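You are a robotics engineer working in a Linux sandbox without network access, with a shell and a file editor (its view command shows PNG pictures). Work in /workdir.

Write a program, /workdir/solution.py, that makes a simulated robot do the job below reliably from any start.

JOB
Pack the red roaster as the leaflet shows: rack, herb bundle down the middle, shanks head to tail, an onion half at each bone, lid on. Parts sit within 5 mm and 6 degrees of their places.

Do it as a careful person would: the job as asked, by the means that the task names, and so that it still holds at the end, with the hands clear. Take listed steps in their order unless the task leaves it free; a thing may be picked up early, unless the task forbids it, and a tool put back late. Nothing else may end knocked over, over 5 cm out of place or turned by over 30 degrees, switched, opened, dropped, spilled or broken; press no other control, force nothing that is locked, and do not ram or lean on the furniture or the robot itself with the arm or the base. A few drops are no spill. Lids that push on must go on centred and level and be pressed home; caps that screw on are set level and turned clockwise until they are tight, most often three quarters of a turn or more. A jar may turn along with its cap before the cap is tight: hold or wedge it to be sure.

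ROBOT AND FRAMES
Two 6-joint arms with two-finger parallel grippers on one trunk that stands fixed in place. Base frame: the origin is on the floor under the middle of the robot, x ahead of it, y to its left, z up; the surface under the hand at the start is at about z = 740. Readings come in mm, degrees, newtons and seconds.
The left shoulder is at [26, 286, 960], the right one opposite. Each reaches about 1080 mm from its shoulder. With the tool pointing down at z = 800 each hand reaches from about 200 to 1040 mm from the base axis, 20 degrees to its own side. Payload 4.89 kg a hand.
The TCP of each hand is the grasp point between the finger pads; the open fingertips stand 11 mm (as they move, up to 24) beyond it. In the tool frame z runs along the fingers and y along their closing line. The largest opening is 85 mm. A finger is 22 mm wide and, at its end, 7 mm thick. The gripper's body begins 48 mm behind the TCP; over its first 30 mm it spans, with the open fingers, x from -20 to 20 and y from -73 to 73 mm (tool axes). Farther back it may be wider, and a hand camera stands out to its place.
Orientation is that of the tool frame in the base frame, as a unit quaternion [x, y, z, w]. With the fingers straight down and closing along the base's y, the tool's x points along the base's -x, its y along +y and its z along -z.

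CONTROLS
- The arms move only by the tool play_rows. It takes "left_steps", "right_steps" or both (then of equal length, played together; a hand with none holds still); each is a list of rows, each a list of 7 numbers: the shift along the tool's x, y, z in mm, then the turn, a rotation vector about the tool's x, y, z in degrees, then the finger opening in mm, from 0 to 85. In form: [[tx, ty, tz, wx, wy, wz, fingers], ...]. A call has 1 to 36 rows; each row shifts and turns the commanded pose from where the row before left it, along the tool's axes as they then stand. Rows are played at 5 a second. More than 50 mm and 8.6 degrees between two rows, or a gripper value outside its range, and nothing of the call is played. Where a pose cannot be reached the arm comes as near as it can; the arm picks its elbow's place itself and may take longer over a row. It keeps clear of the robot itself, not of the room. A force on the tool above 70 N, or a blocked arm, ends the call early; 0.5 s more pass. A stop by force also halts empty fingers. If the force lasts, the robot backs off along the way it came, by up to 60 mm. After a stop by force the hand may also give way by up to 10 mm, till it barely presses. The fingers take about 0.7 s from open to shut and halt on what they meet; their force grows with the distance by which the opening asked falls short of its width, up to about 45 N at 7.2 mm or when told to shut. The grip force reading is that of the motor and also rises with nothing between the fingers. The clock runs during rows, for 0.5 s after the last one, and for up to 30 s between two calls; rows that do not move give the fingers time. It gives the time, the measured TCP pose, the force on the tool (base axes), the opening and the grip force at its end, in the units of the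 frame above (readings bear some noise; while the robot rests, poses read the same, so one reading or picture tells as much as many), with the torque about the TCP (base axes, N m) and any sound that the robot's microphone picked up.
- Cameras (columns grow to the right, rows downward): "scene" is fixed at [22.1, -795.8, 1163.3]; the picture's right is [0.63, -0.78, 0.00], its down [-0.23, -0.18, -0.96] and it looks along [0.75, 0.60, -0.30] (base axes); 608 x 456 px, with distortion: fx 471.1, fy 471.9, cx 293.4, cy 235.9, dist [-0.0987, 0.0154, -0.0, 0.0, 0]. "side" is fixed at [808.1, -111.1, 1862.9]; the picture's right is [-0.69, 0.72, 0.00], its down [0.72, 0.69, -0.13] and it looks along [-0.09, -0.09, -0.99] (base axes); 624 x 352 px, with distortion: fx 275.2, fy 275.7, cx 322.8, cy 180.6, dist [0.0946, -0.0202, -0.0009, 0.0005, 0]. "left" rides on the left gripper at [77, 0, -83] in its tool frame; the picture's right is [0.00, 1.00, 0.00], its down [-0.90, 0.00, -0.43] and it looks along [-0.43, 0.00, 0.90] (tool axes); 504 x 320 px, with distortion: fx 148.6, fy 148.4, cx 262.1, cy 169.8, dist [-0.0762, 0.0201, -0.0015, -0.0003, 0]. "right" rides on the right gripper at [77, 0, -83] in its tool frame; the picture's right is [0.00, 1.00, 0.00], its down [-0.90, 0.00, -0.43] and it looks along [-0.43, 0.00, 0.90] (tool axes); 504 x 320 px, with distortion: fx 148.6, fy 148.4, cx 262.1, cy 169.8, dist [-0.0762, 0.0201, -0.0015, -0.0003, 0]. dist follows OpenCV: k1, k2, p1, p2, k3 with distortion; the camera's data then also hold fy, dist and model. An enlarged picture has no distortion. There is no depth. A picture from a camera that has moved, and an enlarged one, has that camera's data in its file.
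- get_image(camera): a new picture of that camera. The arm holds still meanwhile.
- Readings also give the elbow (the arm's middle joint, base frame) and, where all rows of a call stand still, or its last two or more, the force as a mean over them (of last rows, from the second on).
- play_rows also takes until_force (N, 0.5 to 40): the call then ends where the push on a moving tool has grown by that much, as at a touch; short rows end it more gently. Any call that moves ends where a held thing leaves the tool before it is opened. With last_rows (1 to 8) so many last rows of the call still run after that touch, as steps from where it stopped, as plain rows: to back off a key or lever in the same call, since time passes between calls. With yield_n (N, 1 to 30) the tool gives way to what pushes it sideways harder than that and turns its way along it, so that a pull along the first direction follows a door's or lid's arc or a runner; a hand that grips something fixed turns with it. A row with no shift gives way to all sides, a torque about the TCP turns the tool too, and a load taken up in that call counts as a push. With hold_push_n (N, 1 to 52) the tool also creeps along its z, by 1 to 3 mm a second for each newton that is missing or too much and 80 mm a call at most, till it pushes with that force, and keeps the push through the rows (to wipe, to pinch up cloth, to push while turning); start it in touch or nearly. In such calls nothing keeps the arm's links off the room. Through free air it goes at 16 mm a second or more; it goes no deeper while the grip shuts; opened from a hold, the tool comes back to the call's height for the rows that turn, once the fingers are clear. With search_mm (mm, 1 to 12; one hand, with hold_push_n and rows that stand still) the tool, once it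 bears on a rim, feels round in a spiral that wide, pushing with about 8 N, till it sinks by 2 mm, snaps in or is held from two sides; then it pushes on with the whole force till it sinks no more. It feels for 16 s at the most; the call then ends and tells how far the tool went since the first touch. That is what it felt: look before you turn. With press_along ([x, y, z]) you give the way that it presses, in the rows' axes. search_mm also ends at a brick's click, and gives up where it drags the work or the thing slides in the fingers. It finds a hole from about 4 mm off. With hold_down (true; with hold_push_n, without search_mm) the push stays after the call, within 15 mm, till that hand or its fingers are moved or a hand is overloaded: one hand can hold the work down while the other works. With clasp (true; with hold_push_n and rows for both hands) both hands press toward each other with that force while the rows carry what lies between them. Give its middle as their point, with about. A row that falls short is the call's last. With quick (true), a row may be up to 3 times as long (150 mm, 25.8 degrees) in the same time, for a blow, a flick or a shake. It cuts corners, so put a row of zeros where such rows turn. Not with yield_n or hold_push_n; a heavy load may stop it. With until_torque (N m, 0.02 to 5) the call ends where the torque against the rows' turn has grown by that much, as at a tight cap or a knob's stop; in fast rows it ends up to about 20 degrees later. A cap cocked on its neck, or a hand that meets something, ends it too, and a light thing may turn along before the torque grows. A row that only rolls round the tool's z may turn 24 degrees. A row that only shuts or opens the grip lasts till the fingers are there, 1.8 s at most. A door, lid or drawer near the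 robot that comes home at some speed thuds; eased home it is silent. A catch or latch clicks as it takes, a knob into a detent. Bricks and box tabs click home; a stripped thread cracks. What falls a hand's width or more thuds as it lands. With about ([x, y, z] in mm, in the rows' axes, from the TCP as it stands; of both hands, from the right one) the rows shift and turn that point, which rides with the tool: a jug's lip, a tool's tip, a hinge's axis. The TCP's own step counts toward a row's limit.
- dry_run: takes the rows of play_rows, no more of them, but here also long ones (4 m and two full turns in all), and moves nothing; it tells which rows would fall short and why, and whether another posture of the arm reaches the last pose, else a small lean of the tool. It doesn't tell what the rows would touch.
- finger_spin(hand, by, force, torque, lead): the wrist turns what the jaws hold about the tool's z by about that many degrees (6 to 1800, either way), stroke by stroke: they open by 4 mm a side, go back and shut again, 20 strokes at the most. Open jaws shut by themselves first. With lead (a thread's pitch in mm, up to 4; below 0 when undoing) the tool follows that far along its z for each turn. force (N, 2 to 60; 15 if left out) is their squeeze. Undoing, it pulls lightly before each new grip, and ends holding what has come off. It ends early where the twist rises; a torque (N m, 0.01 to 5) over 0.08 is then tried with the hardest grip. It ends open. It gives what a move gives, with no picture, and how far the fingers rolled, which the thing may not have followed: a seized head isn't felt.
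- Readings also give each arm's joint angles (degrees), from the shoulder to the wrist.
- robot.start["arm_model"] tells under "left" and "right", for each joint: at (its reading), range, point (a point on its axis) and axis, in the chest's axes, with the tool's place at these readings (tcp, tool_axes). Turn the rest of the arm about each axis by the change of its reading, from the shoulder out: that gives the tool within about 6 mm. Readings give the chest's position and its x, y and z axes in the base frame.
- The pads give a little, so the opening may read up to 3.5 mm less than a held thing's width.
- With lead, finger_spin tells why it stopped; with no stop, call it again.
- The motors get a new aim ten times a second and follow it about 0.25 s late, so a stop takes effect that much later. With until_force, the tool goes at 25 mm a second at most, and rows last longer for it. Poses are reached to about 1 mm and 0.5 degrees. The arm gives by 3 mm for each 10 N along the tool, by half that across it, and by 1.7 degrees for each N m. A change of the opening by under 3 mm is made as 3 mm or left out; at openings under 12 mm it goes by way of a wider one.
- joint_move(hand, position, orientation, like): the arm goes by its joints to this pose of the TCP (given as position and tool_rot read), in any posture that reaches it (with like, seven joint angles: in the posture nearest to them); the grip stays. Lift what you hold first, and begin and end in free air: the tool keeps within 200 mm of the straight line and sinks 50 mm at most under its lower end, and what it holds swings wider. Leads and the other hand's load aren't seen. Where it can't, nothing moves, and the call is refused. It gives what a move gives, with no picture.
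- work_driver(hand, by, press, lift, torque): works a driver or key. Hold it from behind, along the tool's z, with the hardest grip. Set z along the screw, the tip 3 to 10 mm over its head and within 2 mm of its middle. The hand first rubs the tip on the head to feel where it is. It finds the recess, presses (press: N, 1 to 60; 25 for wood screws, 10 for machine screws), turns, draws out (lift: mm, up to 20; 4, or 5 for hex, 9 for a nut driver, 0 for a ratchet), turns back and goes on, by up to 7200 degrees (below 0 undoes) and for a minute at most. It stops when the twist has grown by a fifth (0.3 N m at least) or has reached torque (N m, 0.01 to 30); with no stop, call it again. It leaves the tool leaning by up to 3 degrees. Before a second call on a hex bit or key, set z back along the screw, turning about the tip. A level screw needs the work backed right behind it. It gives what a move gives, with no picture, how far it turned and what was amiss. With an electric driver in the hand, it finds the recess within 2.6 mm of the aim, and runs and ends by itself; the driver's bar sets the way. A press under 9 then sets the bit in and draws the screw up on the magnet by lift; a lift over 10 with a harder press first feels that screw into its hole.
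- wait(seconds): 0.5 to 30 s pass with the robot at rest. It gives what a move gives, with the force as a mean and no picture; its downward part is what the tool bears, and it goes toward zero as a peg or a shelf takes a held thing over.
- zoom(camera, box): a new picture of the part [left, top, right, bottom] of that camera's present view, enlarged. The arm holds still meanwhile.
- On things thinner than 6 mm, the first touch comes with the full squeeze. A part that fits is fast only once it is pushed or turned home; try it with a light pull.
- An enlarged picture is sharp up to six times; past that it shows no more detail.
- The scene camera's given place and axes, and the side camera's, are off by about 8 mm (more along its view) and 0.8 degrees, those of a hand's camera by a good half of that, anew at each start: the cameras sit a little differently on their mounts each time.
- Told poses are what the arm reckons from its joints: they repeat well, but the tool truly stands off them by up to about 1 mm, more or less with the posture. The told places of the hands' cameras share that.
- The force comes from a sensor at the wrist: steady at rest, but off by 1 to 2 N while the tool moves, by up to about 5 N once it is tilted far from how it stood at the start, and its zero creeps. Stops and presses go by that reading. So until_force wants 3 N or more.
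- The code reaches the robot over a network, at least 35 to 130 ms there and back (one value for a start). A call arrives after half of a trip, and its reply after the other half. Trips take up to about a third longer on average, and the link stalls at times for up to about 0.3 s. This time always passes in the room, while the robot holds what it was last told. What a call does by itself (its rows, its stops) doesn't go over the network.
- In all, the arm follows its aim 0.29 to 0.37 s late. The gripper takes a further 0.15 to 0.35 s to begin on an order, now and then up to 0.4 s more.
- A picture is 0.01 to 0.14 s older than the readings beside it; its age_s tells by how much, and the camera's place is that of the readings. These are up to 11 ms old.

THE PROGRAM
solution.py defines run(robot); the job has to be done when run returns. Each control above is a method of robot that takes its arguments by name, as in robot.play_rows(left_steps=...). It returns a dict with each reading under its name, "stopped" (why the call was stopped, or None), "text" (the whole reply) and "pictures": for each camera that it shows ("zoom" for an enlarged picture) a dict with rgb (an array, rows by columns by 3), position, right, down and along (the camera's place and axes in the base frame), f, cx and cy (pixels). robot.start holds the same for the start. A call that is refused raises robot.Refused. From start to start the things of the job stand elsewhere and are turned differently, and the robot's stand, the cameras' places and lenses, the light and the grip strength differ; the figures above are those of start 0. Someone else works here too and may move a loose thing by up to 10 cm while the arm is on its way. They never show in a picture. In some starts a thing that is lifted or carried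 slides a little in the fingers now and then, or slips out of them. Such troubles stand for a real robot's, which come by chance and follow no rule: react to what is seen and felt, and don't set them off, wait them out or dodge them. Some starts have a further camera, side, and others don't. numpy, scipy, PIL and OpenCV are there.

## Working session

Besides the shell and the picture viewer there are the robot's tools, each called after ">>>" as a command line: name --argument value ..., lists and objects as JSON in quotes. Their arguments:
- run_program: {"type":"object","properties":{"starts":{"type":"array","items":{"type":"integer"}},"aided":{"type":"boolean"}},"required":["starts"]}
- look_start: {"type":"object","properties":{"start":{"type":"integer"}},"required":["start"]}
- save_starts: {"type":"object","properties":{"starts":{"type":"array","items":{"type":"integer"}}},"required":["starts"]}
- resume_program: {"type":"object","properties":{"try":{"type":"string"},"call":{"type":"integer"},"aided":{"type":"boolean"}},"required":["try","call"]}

Start 0 reads:
clock: 0.0
left_position: [537.2, 159.5, 1030.6]
left_tool_rot: [0.0, 1.0, 0.0, 0.0]
left_ft_force: [0.0, 0.0, 0.0]
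left_torque: [0.0, 0.0, 0.0]
left_width: 85.1
left_finger_force: 0.0
left_joint angles: [14.3, 6.8, 0.0, 99.4, 106.2, 90.0, 14.3]
left_elbow: [107.0, 401.0, 1382.0]
right_position: [585.9, -298.6, 1072.0]
right_tool_rot: [0.001, 1.0, 0.0, 0.0]
right_ft_force: [0.0, 0.0, 0.0]
right_torque: [0.0, 0.0, 0.0]
right_width: 85.1
right_finger_force: 0.0
right_joint angles: [-1.4, 5.0, 0.0, 95.2, 100.2, 90.0, -1.3]
right_elbow: [97.1, -413.8, 1383.1]
chest position: [-0.1, -0.1, 959.9]
chest axes: [[1.0, 0.0, 0.0], [0.0, 1.0, 0.0], [0.0, 0.0, 1.0]]
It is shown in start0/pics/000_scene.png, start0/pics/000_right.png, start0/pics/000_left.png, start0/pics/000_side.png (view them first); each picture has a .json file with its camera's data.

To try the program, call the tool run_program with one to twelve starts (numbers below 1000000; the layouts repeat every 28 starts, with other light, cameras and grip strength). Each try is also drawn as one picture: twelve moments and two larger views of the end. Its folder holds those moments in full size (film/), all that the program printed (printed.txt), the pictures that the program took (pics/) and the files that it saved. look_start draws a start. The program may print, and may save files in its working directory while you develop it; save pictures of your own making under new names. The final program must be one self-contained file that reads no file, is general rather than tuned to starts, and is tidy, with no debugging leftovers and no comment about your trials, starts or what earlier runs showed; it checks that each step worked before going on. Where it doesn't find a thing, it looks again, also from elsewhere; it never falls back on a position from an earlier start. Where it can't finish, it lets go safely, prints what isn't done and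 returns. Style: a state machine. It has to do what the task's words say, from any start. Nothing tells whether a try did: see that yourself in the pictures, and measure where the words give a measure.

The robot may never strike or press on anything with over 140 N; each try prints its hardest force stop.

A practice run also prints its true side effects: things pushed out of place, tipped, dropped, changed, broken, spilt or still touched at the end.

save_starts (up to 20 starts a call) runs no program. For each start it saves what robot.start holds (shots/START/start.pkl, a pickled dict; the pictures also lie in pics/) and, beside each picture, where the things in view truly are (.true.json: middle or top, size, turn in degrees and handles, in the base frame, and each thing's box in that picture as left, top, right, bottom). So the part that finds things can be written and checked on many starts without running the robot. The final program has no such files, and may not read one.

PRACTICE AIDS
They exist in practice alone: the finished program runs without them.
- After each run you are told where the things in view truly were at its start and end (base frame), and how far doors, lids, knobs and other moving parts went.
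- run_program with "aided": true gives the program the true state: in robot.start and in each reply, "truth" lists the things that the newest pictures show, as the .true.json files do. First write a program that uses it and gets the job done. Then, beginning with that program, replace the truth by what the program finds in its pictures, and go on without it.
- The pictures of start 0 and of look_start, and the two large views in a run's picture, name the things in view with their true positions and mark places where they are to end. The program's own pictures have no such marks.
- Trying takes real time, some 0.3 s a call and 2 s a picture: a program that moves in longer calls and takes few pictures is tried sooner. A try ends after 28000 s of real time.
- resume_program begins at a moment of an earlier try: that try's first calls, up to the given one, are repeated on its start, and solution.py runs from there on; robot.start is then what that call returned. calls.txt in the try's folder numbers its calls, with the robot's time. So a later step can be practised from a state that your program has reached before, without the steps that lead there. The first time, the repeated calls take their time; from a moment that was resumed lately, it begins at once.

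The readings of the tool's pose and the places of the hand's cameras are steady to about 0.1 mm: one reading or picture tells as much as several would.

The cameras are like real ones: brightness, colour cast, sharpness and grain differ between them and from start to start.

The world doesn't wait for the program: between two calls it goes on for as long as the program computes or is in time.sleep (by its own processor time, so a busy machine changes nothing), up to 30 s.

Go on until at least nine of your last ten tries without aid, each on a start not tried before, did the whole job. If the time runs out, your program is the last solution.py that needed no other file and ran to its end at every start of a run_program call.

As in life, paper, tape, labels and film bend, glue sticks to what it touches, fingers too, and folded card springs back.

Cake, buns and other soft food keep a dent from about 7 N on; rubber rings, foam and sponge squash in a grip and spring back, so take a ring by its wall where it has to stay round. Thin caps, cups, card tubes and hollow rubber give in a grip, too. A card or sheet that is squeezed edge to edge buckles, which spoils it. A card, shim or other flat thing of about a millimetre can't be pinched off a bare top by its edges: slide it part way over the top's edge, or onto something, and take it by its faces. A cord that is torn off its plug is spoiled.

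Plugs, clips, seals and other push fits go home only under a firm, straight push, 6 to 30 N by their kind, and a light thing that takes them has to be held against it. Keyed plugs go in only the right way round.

```bash
cd /workdir; ls -laR . | head -50; for f in start0/pics/*.json; do echo $f; cat $f; echo; done; nproc; free -g; python3 -c "import cv2, scipy, numpy; print(cv2.__version__, scipy.__version__, numpy.__version__)"; pip list 2>/dev/null
```

```text
.:
total 16
drwxr-xr-x  4 agent agent 4096 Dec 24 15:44 .
drwxr-xr-x 22 root  root  4096 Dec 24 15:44 ..
drwxr-xr-x  2 agent agent 4096 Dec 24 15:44 pics
drwxr-xr-x  3 agent agent 4096 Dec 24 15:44 start0

./pics:
total 8
drwxr-xr-x 2 agent agent 4096 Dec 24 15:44 .
drwxr-xr-x 4 agent agent 4096 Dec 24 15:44 ..

./start0:
total 12
drwxr-xr-x 3 agent agent 4096 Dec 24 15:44 .
drwxr-xr-x 4 agent agent 4096 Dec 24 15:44 ..
drwxr-xr-x 2 agent agent 4096 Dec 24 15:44 pics

./start0/pics:
total 1176
drwxr-xr-x 2 agent agent   4096 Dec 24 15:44 .
drwxr-xr-x 3 agent agent   4096 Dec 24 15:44 ..
-rw-r--r-- 1 agent agent    275 Jan  1  1970 000_left.json
-rw-r--r-- 1 agent agent 205758 Jan  1  1970 000_left.png
-rw-r--r-- 1 agent agent    268 Jan  1  1970 000_right.json
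-rw-r--r-- 1 agent agent 223234 Jan  1  1970 000_right.png
-rw-r--r-- 1 agent agent    268 Jan  1  1970 000_scene.json
-rw-r--r-- 1 agent agent 445656 Jan  1  1970 000_scene.png
-rw-r--r-- 1 agent agent    276 Jan  1  1970 000_side.json
-rw-r--r-- 1 agent agent 296357 Jan  1  1970 000_side.png
start0/pics/000_left.json
{"position": [461.5, 159.4, 1113.2], "right": [0.0015, 1.0, -0.0001], "down": [0.9027, -0.0013, 0.4303], "along": [0.4303, -0.0008, -0.9027], "f": 148.6, "cx": 262.1, "cy": 169.8, "fy": 148.4, "dist": [-0.0762, 0.0201, -0.0015, -0.0003, 0], "model": "radial", "age_s": 0.089}
start0/pics/000_right.json
{"position": [508.7, -298.2, 1155.4], "right": [0.0017, 1.0, 0.001], "down": [0.9029, -0.002, 0.43], "along": [0.43, 0.0001, -0.9029], "f": 148.6, "cx": 262.1, "cy": 169.8, "fy": 148.4, "dist": [-0.0762, 0.0201, -0.0015, -0.0003, 0], "model": "radial", "age_s": 0.092}
start0/pics/000_scene.json
{"position": [22.1, -795.8, 1163.3], "right": [0.6257, -0.7801, 0.0], "down": [-0.2305, -0.1849, -0.9553], "along": [0.7452, 0.5977, -0.2955], "f": 471.1, "cx": 293.4, "cy": 235.9, "fy": 471.9, "dist": [-0.0987, 0.0154, -0.0, 0.0, 0], "model": "radial", "age_s": 0.09}
start0/pics/000_side.json
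{"position": [808.1, -111.1, 1862.9], "right": [-0.6916, 0.7222, 0.0], "down": [0.7161, 0.6858, -0.1297], "along": [-0.0937, -0.0897, -0.9916], "f": 275.2, "cx": 322.8, "cy": 180.6, "fy": 275.7, "dist": [0.0946, -0.0202, -0.0009, 0.0005, 0], "model": "radial", "age_s": 0.087}
2
               total        used        free      shared  buff/cache   available
Mem:               3           0           3           0           0           3
Swap:              0           0           0
4.12.0 1.16.1 2.3.5
```

View /workdir/start0/pics/000_scene.png

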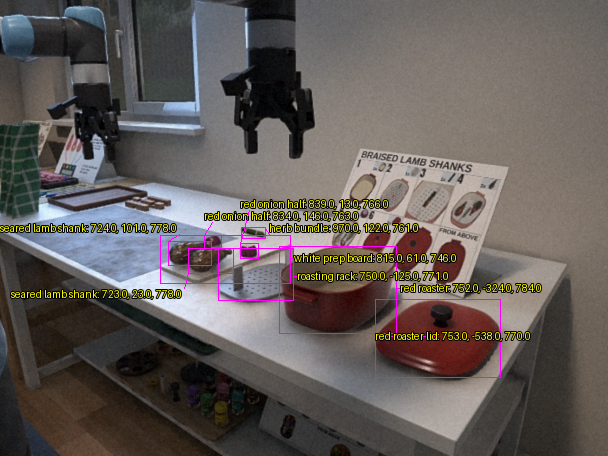

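View /workdir/start0/pics/000_right.png

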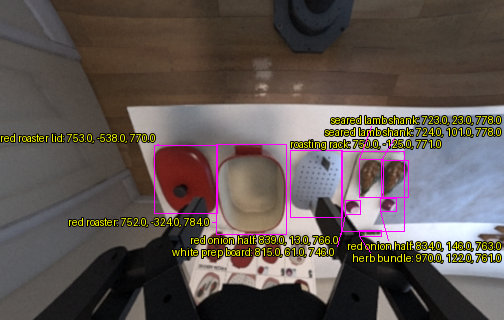

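View /workdir/start0/pics/000_left.png

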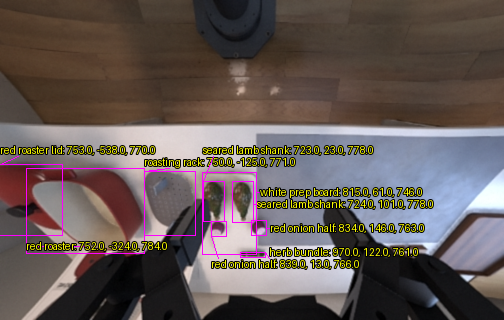

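View /workdir/start0/pics/000_side.png

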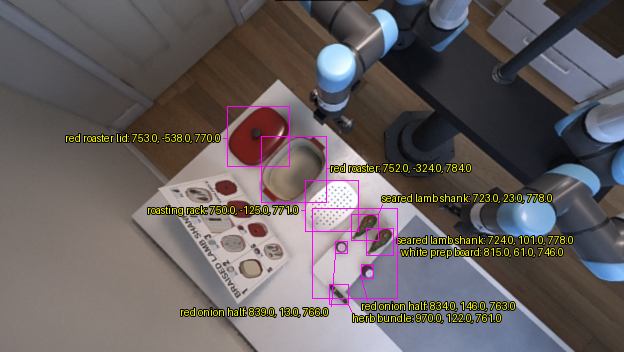

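>>> save_starts --starts '[0,1,2,3,4,5,6,7,8,9,10,11,12,13,14,15,16,17,18,19]'

```text
shots/0: start.pkl, pics/000_scene.true.json, pics/000_right.true.json, pics/000_left.true.json, pics/000_side.true.json
shots/1: start.pkl, pics/000_scene.true.json, pics/000_right.true.json, pics/000_left.true.json, pics/000_side.true.json
shots/2: start.pkl, pics/000_scene.true.json, pics/000_right.true.json, pics/000_left.true.json, pics/000_side.true.json
shots/3: start.pkl, pics/000_scene.true.json, pics/000_right.true.json, pics/000_left.true.json, pics/000_side.true.json
shots/4: start.pkl, pics/000_scene.true.json, pics/000_right.true.json, pics/000_left.true.json, pics/000_side.true.json
shots/5: start.pkl, pics/000_scene.true.json, pics/000_right.true.json, pics/000_left.true.json, pics/000_side.true.json
shots/6: start.pkl, pics/000_scene.true.json, pics/000_right.true.json, pics/000_left.true.json, pics/000_side.true.json
shots/7: start.pkl, pics/000_scene.true.json, pics/000_right.true.json, pics/000_left.true.json, pics/000_side.true.json
shots/8: start.pkl, pics/000_scene.true.json, pics/000_right.true.json, pics/000_left.true.json, pics/000_side.true.json
shots/9: start.pkl, pics/000_scene.true.json, pics/000_right.true.json, pics/000_left.true.json, pics/000_side.true.json
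shots/10: start.pkl, pics/000_scene.true.json, pics/000_right.true.json, pics/000_left.true.json, pics/000_side.true.json
shots/11: start.pkl, pics/000_scene.true.json, pics/000_right.true.json, pics/000_left.true.json, pics/000_side.true.json
shots/12: start.pkl, pics/000_scene.true.json, pics/000_right.true.json, pics/000_left.true.json, pics/000_side.true.json
shots/13: start.pkl, pics/000_scene.true.json, pics/000_right.true.json, pics/000_left.true.json, pics/000_side.true.json
shots/14: start.pkl, pics/000_scene.true.json, pics/000_right.true.json, pics/000_left.true.json, pics/000_side.true.json
shots/15: start.pkl, pics/000_scene.true.json, pics/000_right.true.json, pics/000_left.true.json, pics/000_side.true.json
shots/16: start.pkl, pics/000_scene.true.json, pics/000_right.true.json, pics/000_left.true.json, pics/000_side.true.json
shots/17: start.pkl, pics/000_scene.true.json, pics/000_right.true.json, pics/000_left.true.json, pics/000_side.true.json
shots/18: start.pkl, pics/000_scene.true.json, pics/000_right.true.json, pics/000_left.true.json, pics/000_side.true.json
shots/19: start.pkl, pics/000_scene.true.json, pics/000_right.true.json, pics/000_left.true.json, pics/000_side.true.json
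```

>>> look_start --start 1

```text
clock: 0.0
left_position: [539.1, 153.0, 1026.1]
left_tool_rot: [0.0, 1.0, 0.0, 0.0]
left_ft_force: [0.0, 0.0, 0.0]
left_torque: [0.0, 0.0, 0.0]
left_width: 85.1
left_finger_force: 0.0
left_joint angles: [15.0, 7.7, 0.0, 99.1, 106.8, 90.0, 15.0]
left_elbow: [113.0, 399.0, 1381.0]
right_position: [530.0, -354.3, 1081.8]
right_tool_rot: [0.0, 1.0, 0.0, 0.0]
right_ft_force: [0.0, 0.0, 0.0]
right_torque: [0.0, 0.0, 0.0]
right_width: 85.1
right_finger_force: 0.2
right_joint angles: [-8.5, -4.3, 0.0, 103.1, 98.8, 90.0, -8.5]
right_elbow: [29.2, -407.9, 1384.1]
chest position: [0.2, 0.1, 960.1]
chest axes: [[1.0, 0.0004, 0.0], [-0.0004, 1.0, 0.0], [0.0, 0.0, 1.0]]
pictures: runs/002_start1/pics/000_scene.png, runs/002_start1/pics/000_right.png, runs/002_start1/pics/000_left.png, runs/002_start1/pics/000_side.png
```

>>> save_starts --starts '[20,21,22,23,24,25,26,27]'

```text
shots/20: start.pkl, pics/000_scene.true.json, pics/000_right.true.json, pics/000_left.true.json, pics/000_side.true.json
shots/21: start.pkl, pics/000_scene.true.json, pics/000_right.true.json, pics/000_left.true.json, pics/000_side.true.json
shots/22: start.pkl, pics/000_scene.true.json, pics/000_right.true.json, pics/000_left.true.json, pics/000_side.true.json
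shots/23: start.pkl, pics/000_scene.true.json, pics/000_right.true.json, pics/000_left.true.json, pics/000_side.true.json
shots/24: start.pkl, pics/000_scene.true.json, pics/000_right.true.json, pics/000_left.true.json, pics/000_side.true.json
shots/25: start.pkl, pics/000_scene.true.json, pics/000_right.true.json, pics/000_left.true.json, pics/000_side.true.json
shots/26: start.pkl, pics/000_scene.true.json, pics/000_right.true.json, pics/000_left.true.json, pics/000_side.true.json
shots/27: start.pkl, pics/000_scene.true.json, pics/000_right.true.json, pics/000_left.true.json, pics/000_side.true.json
```

```bash
cd /workdir; ls -R shots/0; cat shots/0/pics/000_scene.true.json; echo; python3 -c "
import pickle
s=pickle.load(open('shots/0/start.pkl','rb'))
for k,v in s.items():
    if k=='pictures':
        for c,p in v.items(): print(c,{a:(b.shape if a=='rgb' else b) for a,b in p.items()})
    else: print(k,':',v)
"
```

```text
shots/0:
pics
start.pkl

shots/0/pics:
000_left.json
000_left.png
000_left.true.json
000_right.json
000_right.png
000_right.true.json
000_scene.json
000_scene.png
000_scene.true.json
000_side.json
000_side.png
000_side.true.json
{"time_s": 0.0, "things": [{"name": "red roaster", "centre": [752.0, -324.0, 784.0], "size": [180.0, 290.0, 88.0], "yaw": -88.0, "tilt": 0, "foot_top_z": [740.0, 828.0], "box": [279, 246, 396, 333]}, {"name": "roasting rack", "centre": [750.0, -125.0, 771.0], "size": [149.0, 219.0, 62.0], "yaw": -95.0, "tilt": 0, "foot_top_z": [740.0, 802.0], "box": [218, 248, 293, 300]}, {"name": "seared lamb shank", "centre": [724.0, 101.0, 778.0], "size": [125.0, 54.0, 52.0], "yaw": -1.0, "tilt": 0, "foot_top_z": [752.0, 804.0], "box": [168, 241, 211, 265]}, {"name": "red onion half", "centre": [834.0, 146.0, 763.0], "size": [46.0, 46.0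, 28.0], "yaw": 82.0, "tilt": 26, "foot_top_z": [739.0, 786.0], "box": [204, 235, 221, 248]}, {"name": "seared lamb shank", "centre": [723.0, 23.0, 778.0], "size": [125.0, 54.0, 52.0], "yaw": -1.0, "tilt": 0, "foot_top_z": [752.0, 804.0], "box": [188, 248, 233, 273]}, {"name": "red onion half", "centre": [839.0, 13.0, 766.0], "size": [46.0, 46.0, 28.0], "yaw": 86.0, "tilt": 0, "foot_top_z": [752.0, 780.0], "box": [240, 243, 258, 258]}, {"name": "herb bundle", "centre": [970.0, 122.0, 761.0], "size": [21.0, 90.0, 18.0], "yaw": 180.0, "tilt": 0, "foot_top_z": [752.0, 770.0], "box": [241, 227, 265, 238]}, {"name": "red roaster lid", "centre": [753.0, -538.0, 770.0], "size": [184.0, 254.0, 60.0], "yaw": -89.0, "tilt": 0, "foot_top_z": [740.0, 800.0], "box": [375, 299, 500, 377]}, {"name": "white prep board", "centre": [815.0, 61.0, 746.0], "size": [150.0, 340.0, 12.0], "yaw": -91.0, "tilt": 0, "foot_top_z": [740.0, 752.0], "box": [160, 235, 290, 283]}]}
stopped : None
text : clock: 0.0
left_position: [537.2, 159.5, 1030.6]
left_tool_rot: [0.0, 1.0, 0.0, 0.0]
left_ft_force: [0.0, 0.0, 0.0]
left_torque: [0.0, 0.0, 0.0]
left_width: 85.1
left_finger_force: 0.0
left_joint angles: [14.3, 6.8, 0.0, 99.4, 106.2, 90.0, 14.3]
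left_elbow: [107.0, 401.0, 1382.0]
right_position: [585.9, -298.6, 1072.0]
right_tool_rot: [0.001, 1.0, 0.0, 0.0]
right_ft_force: [0.0, 0.0, 0.0]
right_torque: [0.0, 0.0, 0.0]
right_width: 85.1
right_finger_force: 0.0
right_joint angles: [-1.4, 5.0, 0.0, 95.2, 100.2, 90.0, -1.3]
right_elbow: [97.1, -413.8, 1383.1]
chest position: [-0.1, -0.1, 959.9]
chest axes: [[1.0, 0.0, 0.0], [0.0, 1.0, 0.0], [0.0, 0.0, 1.0]]
clock : 0.0
left_position : [537.2, 159.5, 1030.6]
left_tool_rot : [0.0, 1.0, 0.0, 0.0]
left_ft_force : [0.0, 0.0, 0.0]
left_torque : [0.0, 0.0, 0.0]
left_width : 85.1
left_finger_force : 0.0
left_joint angles : [14.3, 6.8, 0.0, 99.4, 106.2, 90.0, 14.3]
left_elbow : [107.0, 401.0, 1382.0]
right_position : [585.9, -298.6, 1072.0]
right_tool_rot : [0.001, 1.0, 0.0, 0.0]
right_ft_force : [0.0, 0.0, 0.0]
right_torque : [0.0, 0.0, 0.0]
right_width : 85.1
right_finger_force : 0.0
right_joint angles : [-1.4, 5.0, 0.0, 95.2, 100.2, 90.0, -1.3]
right_elbow : [97.1, -413.8, 1383.1]
chest position : [-0.1, -0.1, 959.9]
chest axes : [[1.0, 0.0, 0.0], [0.0, 1.0, 0.0], [0.0, 0.0, 1.0]]
scene {'position': array([  22.1, -795.8, 1163.3]), 'right': array([ 0.6257, -0.7801,  0.    ]), 'down': array([-0.2305, -0.1849, -0.9553]), 'along': array([ 0.7452,  0.5977, -0.2955]), 'f': 471.1, 'cx': 293.4, 'cy': 235.9, 'fy': 471.9, 'dist': array([-0.0987,  0.0154, -0.    ,  0.    ,  0.    ]), 'model': 'radial', 'age_s': 0.09, 'rgb': (456, 608, 3)}
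right {'position': array([ 508.7, -298.2, 1155.4]), 'right': array([0.0017, 1.    , 0.001 ]), 'down': array([ 0.9029, -0.002 ,  0.43  ]), 'along': array([ 4.300e-01,  1.000e-04, -9.029e-01]), 'f': 148.6, 'cx': 262.1, 'cy': 169.8, 'fy': 148.4, 'dist': array([-0.0762,  0.0201, -0.0015, -0.0003,  0.    ]), 'model': 'radial', 'age_s': 0.092, 'rgb': (320, 504, 3)}
left {'position': array([ 461.5,  159.4, 1113.2]), 'right': array([ 1.5e-03,  1.0e+00, -1.0e-04]), 'down': array([ 0.9027, -0.0013,  0.4303]), 'along': array([ 4.303e-01, -8.000e-04, -9.027e-01]), 'f': 148.6, 'cx': 262.1, 'cy': 169.8, 'fy': 148.4, 'dist': array([-0.0762,  0.0201, -0.0015, -0.0003,  0.    ]), 'model': 'radial', 'age_s': 0.089, 'rgb': (320, 504, 3)}
side {'position': array([ 808.1, -111.1, 1862.9]), 'right': array([-0.6916,  0.7222,  0.    ]), 'down': array([ 0.7161,  0.6858, -0.1297]), 'along': array([-0.0937, -0.0897, -0.9916]), 'f': 275.2, 'cx': 322.8, 'cy': 180.6, 'fy': 275.7, 'dist': array([ 0.0946, -0.0202, -0.0009,  0.0005,  0.    ]), 'model': 'radial', 'age_s': 0.087, 'rgb': (352, 624, 3)}
arm_model : {'left': {'at': [14.33, 6.8, 0.0, 99.4, 106.23, 89.98, 14.28], 'range': [[-170.0, 170.0], [-95.0, 112.0], [0.0, 0.0], [2.0, 164.0], [-66.0, 273.0], [-170.0, 170.0], [-175.0, 175.0]], 'point': [[60.0, 420.0, 0.0], [25.8, 286.3, 0.0], [25.8, 286.3, 0.0], [107.0, 400.8, 422.0], [471.8, 307.6, 312.6], [440.3, 184.5, 312.6], [537.3, 159.7, 212.7]], 'axis': [[0.0, 0.0, -1.0], [0.2476, 0.9689, 0.0], [0.0, 0.0, 0.0], [0.2476, 0.9689, 0.0], [-0.2476, -0.9689, 0.0], [0.9689, -0.2476, 0.0006], [-0.0005, 0.0005, 1.0]], 'slides': [False, False, False, False, False, False, False], 'tcp': [537.3, 159.6, 70.7], 'tool_axes': [[-1.0, 0.0008, -0.0005], [0.0008, 1.0, -0.0005], [0.0005, -0.0005, -1.0]]}, 'right': {'at':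 [-1.39, 4.99, 0.0, 95.2, 100.16, 89.96, -1.34], 'range': [[-170.0, 170.0], [-95.0, 112.0], [0.0, 0.0], [2.0, 164.0], [-66.0, 273.0], [-170.0, 170.0], [-175.0, 175.0]], 'point': [[60.0, -420.0, 0.0], [63.4, -282.0, 0.0], [63.4, -282.0, 0.0], [97.1, -413.9, 423.4], [482.8, -423.3, 354.1], [485.9, -296.3, 354.1], [585.8, -298.7, 254.0]], 'axis': [[0.0, 0.0, 1.0], [0.0243, 0.9997, 0.0], [0.0, 0.0, 0.0], [0.0243, 0.9997, 0.0], [-0.0243, -0.9997, 0.0], [-0.9997, 0.0243, 0.0005], [-0.0004, 0.0008, -1.0]], 'slides': [False, False, False, False, False, False, False], 'tcp': [585.8, -298.6, 112.0], 'tool_axes': [[-1.0, 0.0009, 0.0004], [0.0009, 1.0, 0.0008], [-0.0004, 0.0008, -1.0]]}}
```

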